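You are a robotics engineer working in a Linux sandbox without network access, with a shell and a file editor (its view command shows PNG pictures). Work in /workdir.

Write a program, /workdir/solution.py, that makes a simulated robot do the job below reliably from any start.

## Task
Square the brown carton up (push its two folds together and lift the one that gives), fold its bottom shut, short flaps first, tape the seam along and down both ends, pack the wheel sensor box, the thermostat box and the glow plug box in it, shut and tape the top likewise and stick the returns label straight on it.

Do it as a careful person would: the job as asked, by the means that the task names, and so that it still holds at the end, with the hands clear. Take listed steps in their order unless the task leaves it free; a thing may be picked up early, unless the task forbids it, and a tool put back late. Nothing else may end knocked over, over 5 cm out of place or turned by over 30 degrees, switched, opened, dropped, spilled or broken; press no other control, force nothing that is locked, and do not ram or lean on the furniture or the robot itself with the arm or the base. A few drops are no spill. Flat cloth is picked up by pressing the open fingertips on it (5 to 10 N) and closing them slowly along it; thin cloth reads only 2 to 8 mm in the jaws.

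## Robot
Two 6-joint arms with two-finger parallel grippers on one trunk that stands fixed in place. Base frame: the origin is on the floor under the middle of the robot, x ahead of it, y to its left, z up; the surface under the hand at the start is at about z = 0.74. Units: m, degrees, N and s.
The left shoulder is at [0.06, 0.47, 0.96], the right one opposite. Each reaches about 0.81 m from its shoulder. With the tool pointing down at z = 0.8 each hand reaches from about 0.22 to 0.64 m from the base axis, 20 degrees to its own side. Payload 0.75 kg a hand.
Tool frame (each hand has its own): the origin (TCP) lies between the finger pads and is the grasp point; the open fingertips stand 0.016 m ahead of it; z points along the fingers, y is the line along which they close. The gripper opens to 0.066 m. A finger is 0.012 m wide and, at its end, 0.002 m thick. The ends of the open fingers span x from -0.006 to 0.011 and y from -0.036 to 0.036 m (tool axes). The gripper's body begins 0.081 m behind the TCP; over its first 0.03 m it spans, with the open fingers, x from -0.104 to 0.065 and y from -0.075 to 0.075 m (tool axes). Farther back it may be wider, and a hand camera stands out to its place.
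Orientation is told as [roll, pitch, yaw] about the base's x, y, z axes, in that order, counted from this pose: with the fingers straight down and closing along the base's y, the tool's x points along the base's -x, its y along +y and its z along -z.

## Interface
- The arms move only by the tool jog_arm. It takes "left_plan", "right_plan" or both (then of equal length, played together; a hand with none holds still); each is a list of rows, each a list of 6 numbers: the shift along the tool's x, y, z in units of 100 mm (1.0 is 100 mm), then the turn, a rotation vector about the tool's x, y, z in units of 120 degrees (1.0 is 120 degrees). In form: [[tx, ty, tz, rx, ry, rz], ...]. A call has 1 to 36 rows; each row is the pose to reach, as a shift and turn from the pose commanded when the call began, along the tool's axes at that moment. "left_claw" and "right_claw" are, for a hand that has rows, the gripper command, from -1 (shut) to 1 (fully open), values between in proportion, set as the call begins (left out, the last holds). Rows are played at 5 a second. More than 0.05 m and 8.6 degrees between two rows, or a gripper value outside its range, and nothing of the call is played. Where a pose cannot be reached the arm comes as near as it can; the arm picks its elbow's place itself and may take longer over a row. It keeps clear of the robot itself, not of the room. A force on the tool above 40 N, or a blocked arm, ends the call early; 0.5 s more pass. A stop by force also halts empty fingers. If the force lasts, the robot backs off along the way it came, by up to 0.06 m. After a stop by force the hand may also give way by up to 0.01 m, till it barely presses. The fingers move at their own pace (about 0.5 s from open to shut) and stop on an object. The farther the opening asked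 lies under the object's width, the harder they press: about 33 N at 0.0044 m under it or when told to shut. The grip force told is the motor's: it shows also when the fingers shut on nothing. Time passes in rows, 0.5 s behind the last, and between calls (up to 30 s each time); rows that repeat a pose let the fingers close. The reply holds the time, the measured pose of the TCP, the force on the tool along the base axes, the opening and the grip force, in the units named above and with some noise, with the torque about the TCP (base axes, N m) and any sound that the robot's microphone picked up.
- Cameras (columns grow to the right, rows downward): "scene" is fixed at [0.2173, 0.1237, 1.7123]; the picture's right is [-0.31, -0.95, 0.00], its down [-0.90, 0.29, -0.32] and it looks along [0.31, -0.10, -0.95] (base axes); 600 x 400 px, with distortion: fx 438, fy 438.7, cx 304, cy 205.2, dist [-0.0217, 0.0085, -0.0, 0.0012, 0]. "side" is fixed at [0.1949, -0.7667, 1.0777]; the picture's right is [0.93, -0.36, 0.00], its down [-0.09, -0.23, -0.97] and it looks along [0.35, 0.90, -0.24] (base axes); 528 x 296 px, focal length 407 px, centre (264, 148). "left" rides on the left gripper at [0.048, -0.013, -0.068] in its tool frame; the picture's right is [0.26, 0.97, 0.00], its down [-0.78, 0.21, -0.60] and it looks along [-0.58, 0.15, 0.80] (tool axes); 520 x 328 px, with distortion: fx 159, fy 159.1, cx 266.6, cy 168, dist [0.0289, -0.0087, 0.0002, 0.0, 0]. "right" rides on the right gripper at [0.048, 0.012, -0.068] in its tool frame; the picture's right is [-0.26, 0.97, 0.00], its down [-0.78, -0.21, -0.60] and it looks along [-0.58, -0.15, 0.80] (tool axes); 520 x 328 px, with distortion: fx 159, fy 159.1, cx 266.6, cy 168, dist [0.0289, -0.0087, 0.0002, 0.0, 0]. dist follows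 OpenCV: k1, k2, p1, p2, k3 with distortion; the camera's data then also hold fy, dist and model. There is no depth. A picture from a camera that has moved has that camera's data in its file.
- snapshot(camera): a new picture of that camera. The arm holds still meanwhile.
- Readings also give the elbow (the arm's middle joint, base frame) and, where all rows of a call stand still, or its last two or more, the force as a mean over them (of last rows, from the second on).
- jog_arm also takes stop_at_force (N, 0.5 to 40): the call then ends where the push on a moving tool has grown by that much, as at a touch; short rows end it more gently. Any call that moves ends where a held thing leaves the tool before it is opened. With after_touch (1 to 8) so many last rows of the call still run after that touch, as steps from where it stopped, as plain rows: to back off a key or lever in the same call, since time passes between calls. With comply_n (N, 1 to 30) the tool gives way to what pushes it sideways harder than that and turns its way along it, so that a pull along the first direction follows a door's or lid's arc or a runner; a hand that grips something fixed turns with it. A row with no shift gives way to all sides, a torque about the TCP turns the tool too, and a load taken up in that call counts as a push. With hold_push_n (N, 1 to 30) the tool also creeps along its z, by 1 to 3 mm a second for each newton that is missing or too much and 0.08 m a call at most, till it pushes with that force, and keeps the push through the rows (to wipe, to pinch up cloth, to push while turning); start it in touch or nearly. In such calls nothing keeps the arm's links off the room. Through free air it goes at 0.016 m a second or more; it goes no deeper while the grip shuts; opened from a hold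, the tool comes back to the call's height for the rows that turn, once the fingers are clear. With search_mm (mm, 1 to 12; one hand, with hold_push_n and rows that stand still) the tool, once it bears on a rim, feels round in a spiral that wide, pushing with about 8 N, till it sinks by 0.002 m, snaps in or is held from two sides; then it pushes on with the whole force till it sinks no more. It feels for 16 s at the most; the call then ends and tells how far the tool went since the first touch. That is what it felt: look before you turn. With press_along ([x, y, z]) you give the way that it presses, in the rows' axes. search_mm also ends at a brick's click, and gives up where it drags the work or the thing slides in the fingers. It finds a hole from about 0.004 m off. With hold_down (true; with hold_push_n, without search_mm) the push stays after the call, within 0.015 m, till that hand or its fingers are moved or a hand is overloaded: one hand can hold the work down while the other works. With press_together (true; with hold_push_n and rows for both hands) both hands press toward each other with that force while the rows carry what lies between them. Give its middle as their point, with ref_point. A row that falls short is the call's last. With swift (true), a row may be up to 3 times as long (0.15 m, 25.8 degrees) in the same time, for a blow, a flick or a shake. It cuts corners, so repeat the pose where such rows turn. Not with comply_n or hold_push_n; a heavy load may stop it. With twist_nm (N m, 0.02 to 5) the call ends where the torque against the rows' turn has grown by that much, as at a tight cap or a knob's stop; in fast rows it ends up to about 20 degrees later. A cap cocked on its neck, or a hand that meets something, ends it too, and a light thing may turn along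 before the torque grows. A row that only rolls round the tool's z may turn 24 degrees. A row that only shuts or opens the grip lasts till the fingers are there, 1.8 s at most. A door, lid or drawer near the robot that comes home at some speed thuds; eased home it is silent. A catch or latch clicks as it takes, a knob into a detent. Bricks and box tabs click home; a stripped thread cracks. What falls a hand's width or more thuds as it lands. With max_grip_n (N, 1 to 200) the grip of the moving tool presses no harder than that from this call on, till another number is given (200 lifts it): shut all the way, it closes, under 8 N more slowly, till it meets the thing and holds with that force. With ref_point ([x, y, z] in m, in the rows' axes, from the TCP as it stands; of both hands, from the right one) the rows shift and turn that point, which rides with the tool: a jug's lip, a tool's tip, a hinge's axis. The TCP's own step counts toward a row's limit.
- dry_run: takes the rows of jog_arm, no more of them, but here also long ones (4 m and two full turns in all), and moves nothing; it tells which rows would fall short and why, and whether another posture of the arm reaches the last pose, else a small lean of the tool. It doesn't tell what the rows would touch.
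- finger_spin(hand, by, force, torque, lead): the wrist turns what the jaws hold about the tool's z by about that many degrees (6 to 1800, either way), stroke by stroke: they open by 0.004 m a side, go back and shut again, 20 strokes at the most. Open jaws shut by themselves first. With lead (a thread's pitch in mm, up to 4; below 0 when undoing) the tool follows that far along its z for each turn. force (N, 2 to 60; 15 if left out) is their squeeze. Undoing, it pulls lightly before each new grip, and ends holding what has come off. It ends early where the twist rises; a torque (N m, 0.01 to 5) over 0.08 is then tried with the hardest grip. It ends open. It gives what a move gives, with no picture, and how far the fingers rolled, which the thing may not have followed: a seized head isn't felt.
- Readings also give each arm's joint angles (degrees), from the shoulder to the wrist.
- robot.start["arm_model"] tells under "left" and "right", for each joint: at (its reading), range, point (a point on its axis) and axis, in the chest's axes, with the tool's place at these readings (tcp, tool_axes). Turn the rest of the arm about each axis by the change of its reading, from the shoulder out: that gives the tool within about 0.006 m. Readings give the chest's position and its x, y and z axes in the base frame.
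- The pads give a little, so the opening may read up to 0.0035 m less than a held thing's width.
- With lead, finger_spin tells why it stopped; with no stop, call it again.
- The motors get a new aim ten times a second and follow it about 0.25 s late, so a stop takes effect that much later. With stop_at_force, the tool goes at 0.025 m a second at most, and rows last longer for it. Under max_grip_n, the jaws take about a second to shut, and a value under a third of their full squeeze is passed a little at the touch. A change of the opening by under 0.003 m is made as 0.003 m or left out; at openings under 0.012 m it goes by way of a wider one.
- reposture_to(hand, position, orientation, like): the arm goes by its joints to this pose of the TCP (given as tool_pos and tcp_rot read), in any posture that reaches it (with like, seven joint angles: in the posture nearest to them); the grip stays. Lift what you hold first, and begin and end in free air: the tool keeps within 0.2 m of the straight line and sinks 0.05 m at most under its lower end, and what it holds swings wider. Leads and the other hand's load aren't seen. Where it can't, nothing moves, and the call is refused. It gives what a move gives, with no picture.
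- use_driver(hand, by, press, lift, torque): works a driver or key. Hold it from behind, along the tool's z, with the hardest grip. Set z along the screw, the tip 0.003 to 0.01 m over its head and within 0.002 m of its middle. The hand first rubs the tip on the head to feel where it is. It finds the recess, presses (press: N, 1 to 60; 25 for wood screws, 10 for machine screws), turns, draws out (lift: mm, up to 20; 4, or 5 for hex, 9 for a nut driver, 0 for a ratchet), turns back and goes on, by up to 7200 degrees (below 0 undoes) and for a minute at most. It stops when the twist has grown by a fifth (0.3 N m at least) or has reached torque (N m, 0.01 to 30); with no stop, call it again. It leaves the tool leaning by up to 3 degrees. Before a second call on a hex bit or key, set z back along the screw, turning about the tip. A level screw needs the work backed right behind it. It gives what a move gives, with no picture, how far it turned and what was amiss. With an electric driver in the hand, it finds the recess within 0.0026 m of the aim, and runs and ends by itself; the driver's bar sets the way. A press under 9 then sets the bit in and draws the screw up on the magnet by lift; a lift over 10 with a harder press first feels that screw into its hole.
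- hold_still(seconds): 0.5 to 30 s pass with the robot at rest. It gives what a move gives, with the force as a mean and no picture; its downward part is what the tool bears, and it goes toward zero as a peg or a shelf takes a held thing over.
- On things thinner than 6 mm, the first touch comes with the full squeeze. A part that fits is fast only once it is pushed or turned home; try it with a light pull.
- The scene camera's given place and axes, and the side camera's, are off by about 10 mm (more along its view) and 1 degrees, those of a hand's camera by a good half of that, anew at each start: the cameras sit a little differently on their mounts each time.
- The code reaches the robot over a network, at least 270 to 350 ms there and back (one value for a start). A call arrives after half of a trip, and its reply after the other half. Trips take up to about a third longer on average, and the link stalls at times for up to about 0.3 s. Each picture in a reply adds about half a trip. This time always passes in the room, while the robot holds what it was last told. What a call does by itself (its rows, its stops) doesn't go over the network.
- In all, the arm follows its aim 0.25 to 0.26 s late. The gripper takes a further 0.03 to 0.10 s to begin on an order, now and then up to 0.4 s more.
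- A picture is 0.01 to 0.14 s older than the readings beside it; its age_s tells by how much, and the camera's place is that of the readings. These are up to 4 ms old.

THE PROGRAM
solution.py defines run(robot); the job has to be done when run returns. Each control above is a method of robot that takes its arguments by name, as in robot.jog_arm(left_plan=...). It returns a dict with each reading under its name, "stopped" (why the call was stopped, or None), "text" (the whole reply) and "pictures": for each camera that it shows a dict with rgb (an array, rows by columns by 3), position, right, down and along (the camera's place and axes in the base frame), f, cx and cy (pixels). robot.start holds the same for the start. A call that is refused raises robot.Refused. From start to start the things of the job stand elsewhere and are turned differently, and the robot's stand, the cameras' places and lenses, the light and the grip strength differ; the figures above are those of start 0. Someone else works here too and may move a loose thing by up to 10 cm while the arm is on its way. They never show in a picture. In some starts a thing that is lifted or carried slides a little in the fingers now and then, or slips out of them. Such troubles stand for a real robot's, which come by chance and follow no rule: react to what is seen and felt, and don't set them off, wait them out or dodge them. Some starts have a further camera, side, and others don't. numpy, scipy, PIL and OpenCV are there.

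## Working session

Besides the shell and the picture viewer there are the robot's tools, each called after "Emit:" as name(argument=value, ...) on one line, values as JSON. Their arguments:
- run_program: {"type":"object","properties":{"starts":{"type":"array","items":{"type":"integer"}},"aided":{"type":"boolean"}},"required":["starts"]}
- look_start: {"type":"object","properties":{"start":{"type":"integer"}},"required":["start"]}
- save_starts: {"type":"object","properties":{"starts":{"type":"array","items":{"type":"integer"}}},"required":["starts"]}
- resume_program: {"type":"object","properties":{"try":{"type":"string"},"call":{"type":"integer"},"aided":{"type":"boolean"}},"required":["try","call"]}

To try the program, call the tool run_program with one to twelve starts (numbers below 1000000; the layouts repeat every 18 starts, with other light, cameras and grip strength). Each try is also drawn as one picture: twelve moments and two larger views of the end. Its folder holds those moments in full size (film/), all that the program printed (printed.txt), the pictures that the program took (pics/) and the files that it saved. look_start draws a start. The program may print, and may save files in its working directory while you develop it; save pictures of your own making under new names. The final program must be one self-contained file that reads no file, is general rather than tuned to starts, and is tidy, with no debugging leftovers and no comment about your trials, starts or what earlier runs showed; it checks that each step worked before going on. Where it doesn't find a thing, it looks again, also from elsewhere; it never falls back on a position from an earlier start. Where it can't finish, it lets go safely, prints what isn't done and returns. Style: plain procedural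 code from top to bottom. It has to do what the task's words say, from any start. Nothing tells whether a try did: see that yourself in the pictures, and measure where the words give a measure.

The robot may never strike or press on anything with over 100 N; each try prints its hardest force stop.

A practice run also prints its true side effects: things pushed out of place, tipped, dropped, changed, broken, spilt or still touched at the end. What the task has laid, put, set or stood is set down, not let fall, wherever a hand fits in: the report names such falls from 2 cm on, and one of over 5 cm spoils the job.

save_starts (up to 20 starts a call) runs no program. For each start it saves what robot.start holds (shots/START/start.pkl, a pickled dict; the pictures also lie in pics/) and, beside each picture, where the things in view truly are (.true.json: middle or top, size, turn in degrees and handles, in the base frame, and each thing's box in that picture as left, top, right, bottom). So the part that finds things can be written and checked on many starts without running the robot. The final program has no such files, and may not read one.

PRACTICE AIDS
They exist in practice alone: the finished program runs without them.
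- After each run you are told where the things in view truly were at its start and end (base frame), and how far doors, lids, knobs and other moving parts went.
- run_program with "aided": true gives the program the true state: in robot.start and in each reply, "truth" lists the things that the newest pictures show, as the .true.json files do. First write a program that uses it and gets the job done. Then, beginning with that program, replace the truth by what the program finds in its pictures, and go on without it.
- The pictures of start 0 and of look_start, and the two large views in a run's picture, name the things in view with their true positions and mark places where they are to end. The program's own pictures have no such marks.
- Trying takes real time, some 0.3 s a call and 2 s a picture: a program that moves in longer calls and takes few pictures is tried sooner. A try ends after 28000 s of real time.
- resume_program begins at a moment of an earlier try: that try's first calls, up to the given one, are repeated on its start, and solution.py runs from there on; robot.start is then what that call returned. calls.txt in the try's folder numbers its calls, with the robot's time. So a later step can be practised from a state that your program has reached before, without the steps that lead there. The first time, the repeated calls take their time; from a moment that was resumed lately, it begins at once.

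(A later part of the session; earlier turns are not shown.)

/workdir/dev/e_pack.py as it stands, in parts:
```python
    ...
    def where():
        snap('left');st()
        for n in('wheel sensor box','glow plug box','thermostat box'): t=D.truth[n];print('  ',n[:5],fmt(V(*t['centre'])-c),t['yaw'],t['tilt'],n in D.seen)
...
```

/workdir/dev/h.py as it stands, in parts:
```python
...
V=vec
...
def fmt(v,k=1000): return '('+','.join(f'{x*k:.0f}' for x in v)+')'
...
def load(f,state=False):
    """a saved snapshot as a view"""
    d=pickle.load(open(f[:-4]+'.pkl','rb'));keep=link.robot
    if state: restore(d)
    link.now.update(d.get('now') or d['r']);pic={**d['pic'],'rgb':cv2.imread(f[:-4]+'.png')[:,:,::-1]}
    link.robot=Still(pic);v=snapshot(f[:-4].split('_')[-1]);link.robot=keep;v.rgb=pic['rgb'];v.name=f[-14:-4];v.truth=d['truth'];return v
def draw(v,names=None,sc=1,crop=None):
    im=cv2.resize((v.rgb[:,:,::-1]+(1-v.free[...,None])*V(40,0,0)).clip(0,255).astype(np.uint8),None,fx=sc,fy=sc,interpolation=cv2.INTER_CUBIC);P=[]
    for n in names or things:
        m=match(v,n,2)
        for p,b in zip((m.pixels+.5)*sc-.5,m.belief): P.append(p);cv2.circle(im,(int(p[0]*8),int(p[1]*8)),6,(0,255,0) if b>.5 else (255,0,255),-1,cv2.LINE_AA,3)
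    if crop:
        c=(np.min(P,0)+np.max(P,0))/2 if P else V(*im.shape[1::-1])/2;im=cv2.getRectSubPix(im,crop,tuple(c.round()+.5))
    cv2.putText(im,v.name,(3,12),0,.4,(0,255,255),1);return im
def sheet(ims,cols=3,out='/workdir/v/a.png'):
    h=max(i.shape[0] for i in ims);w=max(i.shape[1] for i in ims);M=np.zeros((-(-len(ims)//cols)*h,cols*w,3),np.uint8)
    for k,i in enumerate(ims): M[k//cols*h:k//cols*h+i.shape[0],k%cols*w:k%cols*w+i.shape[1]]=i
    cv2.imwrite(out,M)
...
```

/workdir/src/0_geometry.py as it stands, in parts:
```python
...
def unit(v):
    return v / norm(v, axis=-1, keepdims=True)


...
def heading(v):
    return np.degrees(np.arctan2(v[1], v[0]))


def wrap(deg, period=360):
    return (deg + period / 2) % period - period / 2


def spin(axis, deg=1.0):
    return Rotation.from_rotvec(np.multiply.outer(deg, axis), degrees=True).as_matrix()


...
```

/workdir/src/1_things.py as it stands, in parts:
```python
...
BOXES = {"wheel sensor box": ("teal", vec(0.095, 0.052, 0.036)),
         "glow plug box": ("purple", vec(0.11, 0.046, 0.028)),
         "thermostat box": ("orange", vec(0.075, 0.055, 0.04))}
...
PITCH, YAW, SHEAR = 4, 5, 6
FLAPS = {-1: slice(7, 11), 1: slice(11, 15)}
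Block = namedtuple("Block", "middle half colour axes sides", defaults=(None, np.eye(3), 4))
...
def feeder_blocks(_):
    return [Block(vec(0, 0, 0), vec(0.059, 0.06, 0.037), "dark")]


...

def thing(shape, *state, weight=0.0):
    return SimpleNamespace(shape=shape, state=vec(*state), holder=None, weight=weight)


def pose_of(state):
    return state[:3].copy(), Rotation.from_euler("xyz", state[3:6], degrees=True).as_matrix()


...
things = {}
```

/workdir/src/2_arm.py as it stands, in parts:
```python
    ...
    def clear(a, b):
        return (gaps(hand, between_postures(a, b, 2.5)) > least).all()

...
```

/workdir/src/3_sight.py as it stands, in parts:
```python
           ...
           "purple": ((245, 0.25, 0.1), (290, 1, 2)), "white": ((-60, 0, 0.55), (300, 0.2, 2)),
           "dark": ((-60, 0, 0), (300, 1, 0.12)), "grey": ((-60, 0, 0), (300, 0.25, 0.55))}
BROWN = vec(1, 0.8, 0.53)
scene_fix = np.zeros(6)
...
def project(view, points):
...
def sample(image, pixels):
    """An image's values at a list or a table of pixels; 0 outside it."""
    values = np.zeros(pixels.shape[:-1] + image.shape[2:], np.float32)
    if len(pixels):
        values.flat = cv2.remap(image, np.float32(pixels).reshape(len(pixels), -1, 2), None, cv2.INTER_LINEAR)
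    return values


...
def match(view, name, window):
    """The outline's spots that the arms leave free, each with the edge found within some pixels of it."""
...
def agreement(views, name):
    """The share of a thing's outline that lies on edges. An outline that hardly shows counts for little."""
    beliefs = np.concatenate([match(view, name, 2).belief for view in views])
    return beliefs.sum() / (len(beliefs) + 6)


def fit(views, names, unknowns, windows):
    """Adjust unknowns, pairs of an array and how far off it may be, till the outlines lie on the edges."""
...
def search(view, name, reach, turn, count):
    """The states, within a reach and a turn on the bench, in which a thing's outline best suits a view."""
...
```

```bash
cd /workdir
python3 - <<'E'
s=open('src/1_things.py').read()
a=s.index('def thing(');b=s.index('def pose_of')
s=s[:a]+'''def box_blocks(name):
    colour, size = BOXES[name]
    return lambda _: [Block(vec(0, 0, 0), size / 2, colour)]


SHAPES = {"carton": carton_blocks, "gun": gun_blocks, "label": label_blocks, "feeder": feeder_blocks,
          "leaflet": leaflet_blocks, **{name: box_blocks(name) for name in BOXES}}


def thing(shape, *state):
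    return SimpleNamespace(shape=shape, state=vec(*state), holder=None)


'''+s[b:]
s=s.replace('vec(0.059, 0.06, 0.037), "dark")','vec(0.058, 0.059, 0.036), "slate")')
open('src/1_things.py','w').write(s)
s=open('src/3_sight.py').read()
s=s.replace('''           "dark": ((-60''','''           "slate": ((170, 0.05, 0), (260, 0.7, 0.45)),
           "dark": ((-60''')
open('src/3_sight.py','w').write(s)
E
cat > src/4_find.py <<'E'
# ---------------------------------------------------------------- finding the things

def scan_flaps(views):
    """Give each flap the angle at which its outline suits the views best."""
    angles = things["carton"].state[SHEAR + 1:]
    expected, swings, scores = angles.copy(), np.arange(-96, 97, 4), []
    for swing in swings:
        angles[:] = np.where(abs(expected + swing - 35) < 70, expected + swing, expected)
        found = [match(view, "carton", 3) for view in views]
        scores.append(sum(np.bincount(m.part, m.belief - 0.45, 12)[:8] for m in found) - abs(swing) / 12)
    angles[:] = expected + swings[np.argmax(scores, axis=0)]


def polish(views, name):
    """Settle a thing's state on the edges near it, and tell how well it then agrees with the views."""
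    state = things[name].state
    spreads = [0.01, 0.01, 0, 0, 0, 5]
    if name == "carton" and state[SHEAR] > 10:
        fit(views, [name], [(state, spreads + [2] * 9)], (6, 4))
        scan_flaps(views)
        spreads += [2] + [4] * 8
    fit(views, [name], [(state, spreads)], (4, 3, 2))
    return agreement(views, name)


def locate(views, name, guesses, reach, turn):
    """Give a thing the best state found around some guesses, and tell its agreement."""
    state, found = things[name].state, []
    for guess in guesses:
        state[:] = guess
        for start in [guess] + search(views[0], name, reach, turn, 3):
            state[:] = start
            found.append((polish(views, name), state.copy()))
    score, state[:] = max(found, key=lambda pair: pair[0])
    return score
E
cat >> dev/h.py <<'E'
def true_state(truth,like):
    """carton state from a truth list (nan where unseen)"""
    T={t['name']:t for t in truth};s=np.full(15,np.nan)
    W=[n for n in T if n.endswith(' wall')];F=[n for n in T if 'flap' in n and('front' in n or 'back' in n)]
    for i,(e,f) in enumerate(product(('bottom','top'),('left','right','back','front'))): s[7+i]=T.get(f'brown carton {f} {e} flap',{}).get('now',np.nan)
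    if W: s[6]=a=T[W[0]]['now'] if 'back' not in W[0] else 180-T[W[0]]['now']
    if W and F:
        u=-unit(V(*T[W[0]]['axis']));n=F[0];d=unit(V(*T[n]['axis']))*(1 if ('front' in n)==('bottom' in n) else -1)
        e=unit(np.cross(u,d));d=np.cross(e,u);C=[V(*T[n]['centre'])+k*(e*(.0018+.085*sin(a))-d*.085*cos(a)) for n,k in(('brown carton',1),('brown carton back wall',-1)) if n in T]
        C+=[V(*T[n]['centre'])-k*(d*(.12+.0018*sin(a))+e*.0018*cos(a)) for n,k in(('brown carton left wall',1),('brown carton right wall',-1)) if n in T]
        s[:3]=np.mean(C,0);s[5]=heading(d)-90;s[3]=np.degrees(np.arcsin(d[2]));l=u@spin(Z,s[5]);s[4]=np.degrees(np.arctan2(l[0],l[2]))
        s[4:6]=like[4:6]+wrap(s[4:6]-like[4:6])
    return s
def fs(s): return (fmt(s[:3])+' '+' '.join(f'{x+.01:.0f}' for x in s[3:7])+' '+' '.join('/'.join(f'{x+.01:.0f}' for x in s[k]) for k in FLAPS.values())).replace('nan','?').replace('-0','0')
E
cat > dev/t_carton.py <<'E'
from h import *
import h
FIX={'0':(V(.43,.54,-.59,-2.13,1.35,3.62,-6.47,.47,8.87,.21,.17,-.19),V(.3,.31,-.35,-1.62,1.33,-2.18,-.35,5.07,-6.12,.37,0,-.11))}
ims=[]
for f in sys.argv[1:]:
    f='/workdir/runs/'+f;n=f.split('start')[1][0];things.clear();scene_fix[:]=0
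    v=load(f'/workdir/runs/008_start{n}/s002_scene.png')
    things.update(carton=thing(carton_blocks,.48,-.02,.7467,0,90,0,2,*[0]*8),label=thing(label_blocks,.405,-.33,.815,0,0,0),gun=thing(gun_blocks,.556,-.536,.769,180,0,82),leaflet=thing(leaflet_blocks,.7527,-.04,.74,0,0,0))
    fit([v],list(things),[(scene_fix,V(12,12,20,1,1,1))],(12,8,4,2,2))
    v=load(f);t=true_state(v.truth,np.r_[0,0,0,0,135,0]);g=t.copy();g[3]=0;g[4]=round(t[4]/90)*90;g[6]=90;g[7:]=np.nan_to_num((t[7:]/90).round()*90);g[:2]+=.03;g[5]+=8
    if g[4] in(0,270): g[7:11]=90
    if np.isnan(g).any(): print(f,'no truth');continue
    sc=[];p0=polish
    h.polish=lambda *a:sc.append(p0(*a)) or sc[-1]
    t0=time.time();locate([v],'carton',[g],(.11,.11),25);h.polish=p0;print(f[14:],np.round(sc,2),round(time.time()-t0,1),'\n',fs(t),'\n',fs(things['carton'].state-t));ims.append(draw(v,['carton'],2,(400,400)))
sheet(ims,4)
E
cd runs; ls 0{25,26,29,30,36,39,49,58,59,61,62}*/s*scene.png | tr '\n' ' '
```

```text
025_start0/s004_scene.png 025_start0/s019_scene.png 025_start0/s034_scene.png 026_start0/s037_scene.png 030_start0/s066_scene.png 030_start0/s073_scene.png 030_start0/s080_scene.png 030_start0/s087_scene.png 030_start0/s089_scene.png 036_start0/s109_scene.png 036_start0/s122_scene.png 039_start0/s124_scene.png 039_start0/s130_scene.png 049_start0/s138_scene.png 049_start0/s153_scene.png 058_start1/s004_scene.png 058_start1/s019_scene.png 058_start4/s004_scene.png 058_start4/s019_scene.png 059_start1/s004_scene.png 059_start1/s019_scene.png 059_start1/s031_scene.png 059_start4/s004_scene.png 059_start4/s019_scene.png 059_start4/s031_scene.png 061_start0/s154_scene.png 061_start0/s164_scene.png 061_start0/s211_scene.png 062_start0/s235_scene.png 062_start0/s237_scene.png 062_start0/s249_scene.png 062_start0/s255_scene.png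 ls: cannot access '029*/s*scene.png': No such file or directory
```

```bash
cd /workdir/dev && python3 t_carton.py 025_start0/s019_scene.png 026_start0/s037_scene.png 030_start0/s066_scene.png 030_start0/s080_scene.png 039_start0/s130_scene.png 049_start0/s138_scene.png 059_start1/s019_scene.png 059_start1/s031_scene.png 059_start4/s019_scene.png 061_start0/s164_scene.png 061_start0/s211_scene.png 062_start0/s235_scene.png
```

```text
025_start0/s019_scene.png [0.37 0.87 0.71 0.68] 2.1 
 (491,88,829) 0 90 1 90 1/2/0/0 ?/0/-1/? 
 (1,0,0) 0 0 0 0 0/0/-3/12 ?/5/1/?
026_start0/s037_scene.png [0.32 0.72 0.31 0.36] 2.3 
 (406,0,876) 0 180 1 89 0/1/0/0 1/0/?/1 
 (1,0,0) 0 0 0 1 1/1/-2/1 -1/29/?/-18
030_start0/s066_scene.png [0.24 0.79 0.53 0.44] 2.3 
 (458,0,876) 0 180 89 88 94/94/0/0 1/?/0/1 
 (-1,1,0) 0 0 -1 0 -15/-2/1/0 0/?/-2/-1
030_start0/s080_scene.png [0.22 0.8  0.62 0.46] 2.1 
 (461,-13,876) 0 180 86 90 94/94/91/90 1/?/-1/6 
 (-3,1,0) 0 0 0 0 -4/-4/-8/-15 -1/?/-31/-6
039_start0/s130_scene.png [0.35 0.72 0.57 0.42] 2.2 
 (434,-66,876) 0 180 38 89 ?/94/90/90 ?/0/?/2 
 (-2,2,0) 0 0 0 0 ?/-68/-46/-40 ?/0/?/-23
049_start0/s138_scene.png [0.58 0.88 0.62 0.54] 2.1 
 (486,30,828) 0 270 3 89 ?/?/?/90 1/0/1/1 
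 (0,0,0) 0 0 0 0 ?/?/?/0 4/1/11/-4
059_start1/s019_scene.png [0.45 0.85 0.7  0.67] 2.1 
 (493,94,828) 0 90 2 94 0/2/0/0 ?/0/0/0 
 (2,0,0) 0 0 0 0 2/1/-8/12 ?/-2/0/2
059_start1/s031_scene.png [0.32 0.74 0.34 0.35] 2.2 
 (394,-6,876) 0 180 -1 91 -1/0/0/0 0/0/1/? 
 (0,0,0) 0 0 0 0 2/0/-1/-1 5/-1/-1/?
059_start4/s019_scene.png [0.29 0.86 0.6  0.75] 2.0 
 (457,80,854) 3 99 0 86 0/2/0/0 ?/0/0/0 
 (14,-11,0) -3 -9 0 5 1/11/16/-6 ?/-1/20/14
061_start0/s164_scene.png [0.28 0.75 0.56 0.39] 2.1 
 (435,-49,792) 0 0 38 89 91/92/90/? 0/1/1/1 
 (-2,1,0) 0 0 0 0 -1/10/12/? 0/0/-1/0
061_start0/s211_scene.png [0.24 0.76 0.56 0.45] 2.0 
 (432,-49,792) 0 0 38 89 90/?/90/90 0/1/1/0 
 (-1,-2,0) 0 0 0 0 0/?/0/-95 -1/1/-2/1
062_start0/s235_scene.png [0.26 0.79 0.37 0.35] 2.0 
 (424,-56,792) 0 0 41 89 90/?/90/90 90/90/88/90 
 (-2,1,0) 0 0 0 -1 0/?/-19/0 -20/-67/-11/-17
```

View /workdir/v/a.png

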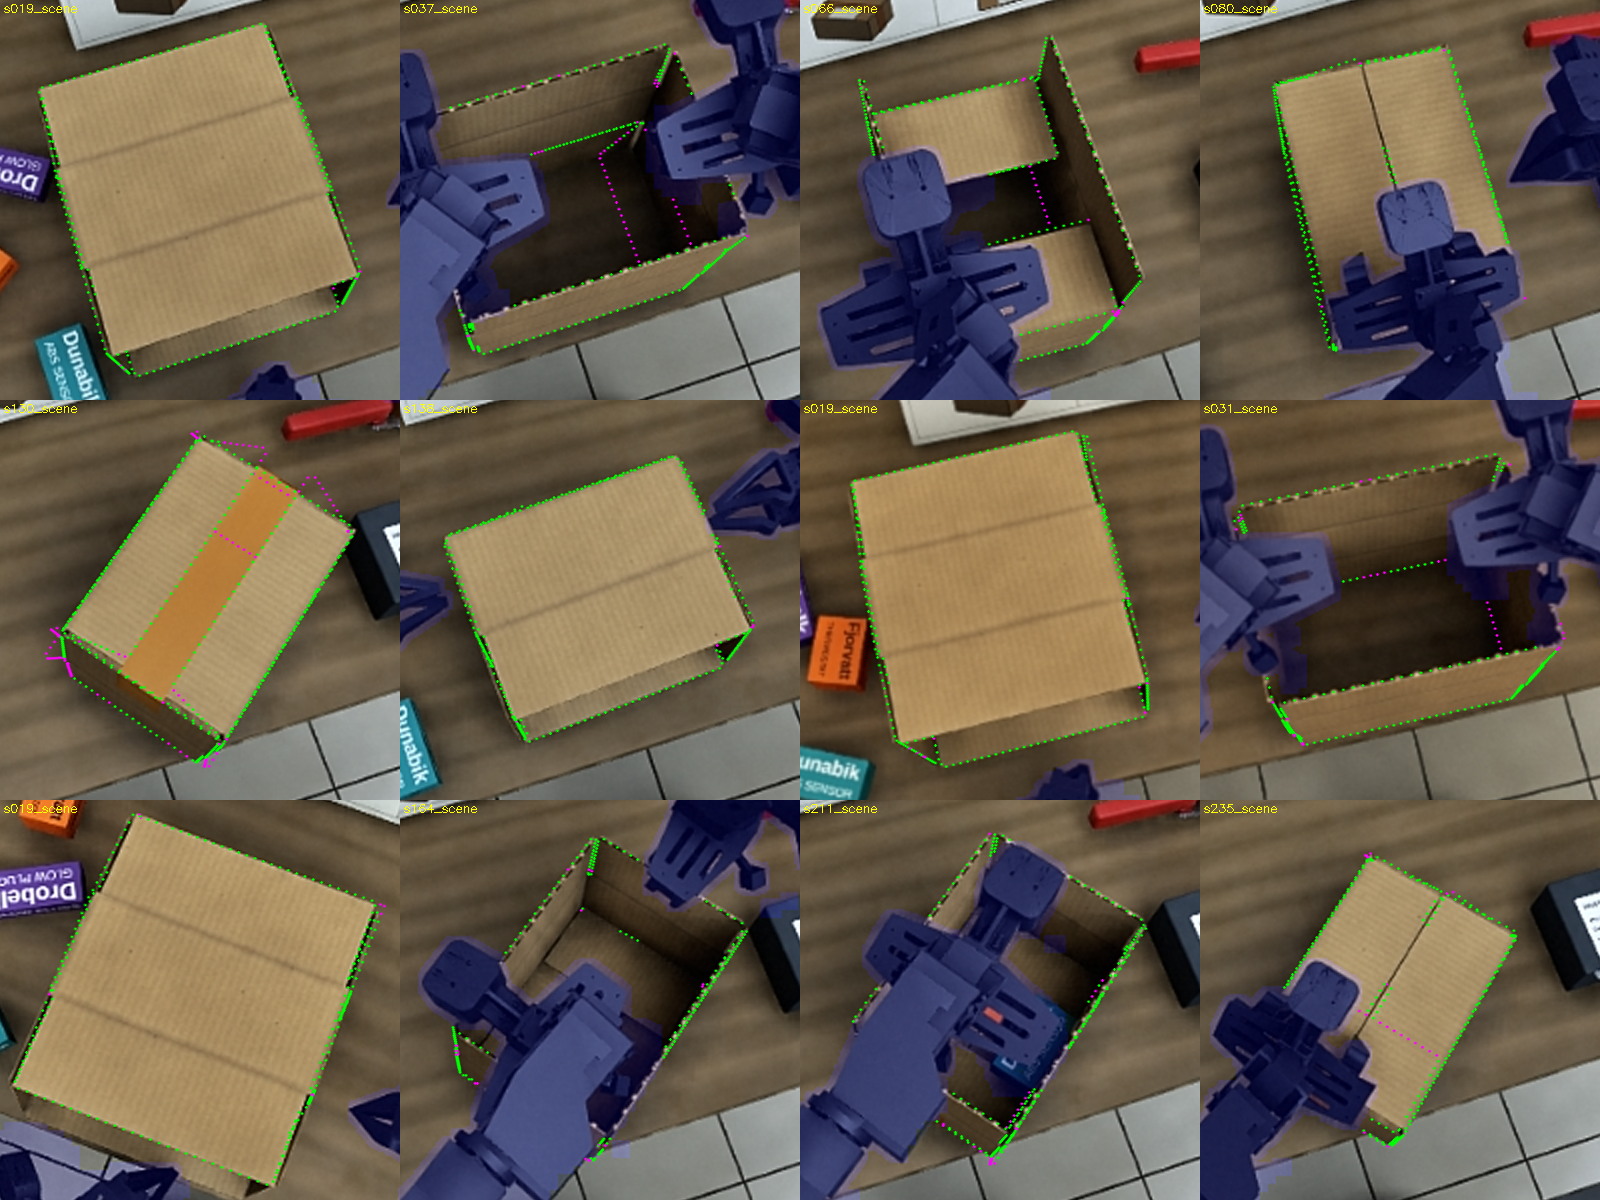

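```bash
cd /workdir && cat > dev/t_leaf.py <<'E'
from h import *
arm['left'].fix=V(.43,.54,-.59,-2.13,1.35,3.62,-6.47,.47,8.87,.21,.17,-.19);arm['right'].fix=V(.3,.31,-.35,-1.62,1.33,-2.18,-.35,5.07,-6.12,.37,0,-.11)
A=spin(Y,-60);u,w=np.meshgrid(np.linspace(.21,-.21,1050),np.linspace(.2,0,500));P=V(.7527,-.04,.744)+u[...,None]*Y+w[...,None]*A[:,0]
best=np.zeros(u.shape);out=np.zeros(u.shape+(3,))
for f in glob.glob('/workdir/runs/008_start0/s*t.png'):
    v=load(f);p=project(v,P);q=np.minimum(norm(np.gradient(p,axis=0),axis=2),norm(np.gradient(p,axis=1),axis=2))*sample(np.float32(cv2.blur(v.rgb.max(2),(25,25))>70),p)
    m=q>best;best[m]=q[m];out[m]=sample(np.float32(v.rgb),p)[m]
cv2.imwrite('/workdir/v/a.png',out[:,:,::-1])
E
cd dev && python3 t_leaf.py
```

```text
[ WARN:0@2.769] global loadsave.cpp:1063 imwrite_ Unsupported depth image for selected encoder is fallbacked to CV_8U.
```

View /workdir/v/a.png

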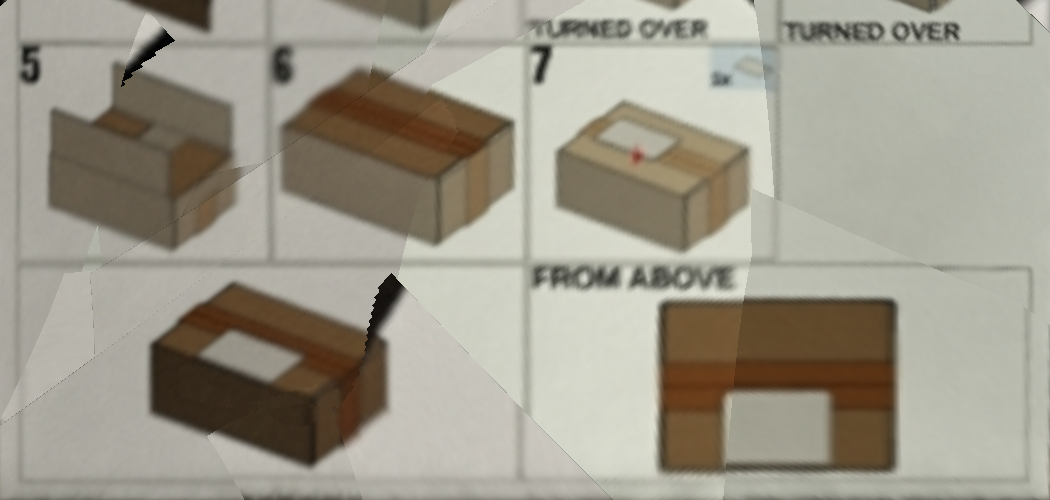

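```bash
cd /workdir && cut -c1-170 runs/062_start0/printed.txt | tail -32; cut -c1-170 runs/036_start0/printed.txt | tail -22; ls runs/062_start0/*.png runs/036_start0/*.png
```

```text
[224] l:e=(6,2,3) F=(2,2,6) o=0.0 r:e=(3,4,13) F=(3,3,9) o=0.0 C=(500,8,792) y-52 t90 w=89 b:90/90/90/90 t:90/90/85/77
[226] l:e=(14,12,3) F=(9,4,-1) o=58.9 r:e=(0,3,8) F=(-3,-4,8) o=0.0 C=(494,10,792) y-50 t90 w=89 b:90/90/90/90 t:90/90/86/82
[227] l:e=(13,6,11) F=(0,10,15) o=58.9 r:e=(1,1,4) F=(-0,-3,5) o=0.0 C=(492,5,792) y-49 t90 w=89 b:90/90/90/90 t:90/90/90/87
[228] l:e=(10,2,12) F=(2,6,13) o=59.7 C=(490,1,792) y-49 t90 w=89 b:90/90/90/90 t:90/90/90/88
== held @228 t=689
[234] r:e=(0,0,0) F=(2,1,-11) o=21.7 C=(490,1,792) y-49 t90 w=89 b:90/?/90/90 t:90/90/90/88
238 aim (-124,-60) (-90, 95, 0) true (-152,-63,-3) 95 e (0,-4)
== wall @238 t=715
[239] ['heard: rip, snap, rip']
239 aim (-124,-4) (-90, 95, 5) true (-135,-8,-2) 95 e (-7,-4)
[240] ['heard: rip']
240 aim (-112,0) (0, 85, 15) true (-134,-7,-1) 81 e (-7,-4)
[241] ['heard: rip, rip']
241 aim (-30,0) (0, 80, 15) true (-124,11,3) 57 e (-15,1)
[245] ['heard: rip, rip, rip, rip']
245 aim (124,0) (0, 78, 15) true (71,11,4) 65 e (-3,8)
[246] ['heard: rip']
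246 aim (124,-15) (90, 30, 0) true (135,-14,-5) 31 e (-1,-1)
[247] ['heard: rip']
247 aim (124,-15) (90, 30, 6) true (134,-15,-9) 31 e (9,-0)
[248] ['heard: rip, snap, rip']
249 aim (124,-60) (90, 30, 6) true (135,-58,-10) 32 e (7,2)
[250] ['heard: snap']
250 aim (124,-60) (90, 60, 3) true (144,-56,-9) 62 e (11,5)
252 aim (-224,50) (90, 80, 0) true (-201,46,-6) 83 e (-0,-3)
[255] C=(491,0,792) y-49 t90 w=90 b:?/90/?/90 t:90/90/90/90
== taped @255 t=771
97 aim (-30,0) (0, 80, 15) true (-56,11,1) 73 o 0.0229 e (-1,15) M -0.14
102 aim (0,0) (0, 80, 0) true (-7,18,-0) 79 o 0.0217 e (0,3) M 0.08
[103] ['heard: rip']
103 aim (0,0) (0, 80, 15) true (-6,11,-0) 79 o 0.0217 e (1,15) M 0.19
[104] ['heard: rip, rip, rip']
104 aim (124,0) (0, 78, 15) true (112,11,1) 77 o 0.0217 e (-4,15) M -0.13
== edge @104 t=336
106 aim (124,-15) (90, 30, 0) true (135,-14,-4) 31 o 0.0217 e (-1,-1) M 0.26
[107] ['heard: rip']
107 aim (124,-15) (90, 30, 6) true (135,-18,-8) 31 o 0.022 e (9,-2) M 0.99
[108] ['heard: rip']
109 aim (124,-60) (90, 30, 6) true (133,-61,-3) 31 o 0.0223 e (7,-1) M 0.83
== down @109 t=348
110 aim (124,-60) (90, 40, 3) true (135,-67,-3) 42 o 0.0223 e (2,-4) M 0.44
111 aim (124,-60) (90, 45, 3) true (133,-67,-4) 47 o 0.0223 e (3,-5) M 0.51
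112 aim (124,-60) (90, 50, 3) true (136,-64,-3) 52 o 0.0223 e (5,-1) M 0.54
113 aim (124,-60) (90, 55, 3) true (140,-60,-5) 57 o 0.0223 e (8,2) M 0.57
114 aim (124,-60) (90, 60, 3) true (145,-58,-5) 62 o 0.0223 e (11,5) M 0.74
[115] ['heard: snap']
116 aim (-224,50) (90, 80, 0) true (-196,52,-4) 84 o 0.0223 e (2,4) M 0.13
[122] C=(365,-119,876) y-51 t90 w=89 b:94/94/90/90 t:1/?/2/?
== taped @122 t=377
runs/036_start0/film.png
runs/036_start0/s097_side.png
runs/036_start0/s102_side.png
runs/036_start0/s106_side.png
runs/036_start0/s109_scene.png
runs/036_start0/s116_side.png
runs/036_start0/s121_left.png
runs/036_start0/s122_scene.png
runs/062_start0/film.png
runs/062_start0/s235_scene.png
runs/062_start0/s237_scene.png
runs/062_start0/s249_scene.png
runs/062_start0/s252_side.png
runs/062_start0/s255_scene.png
```

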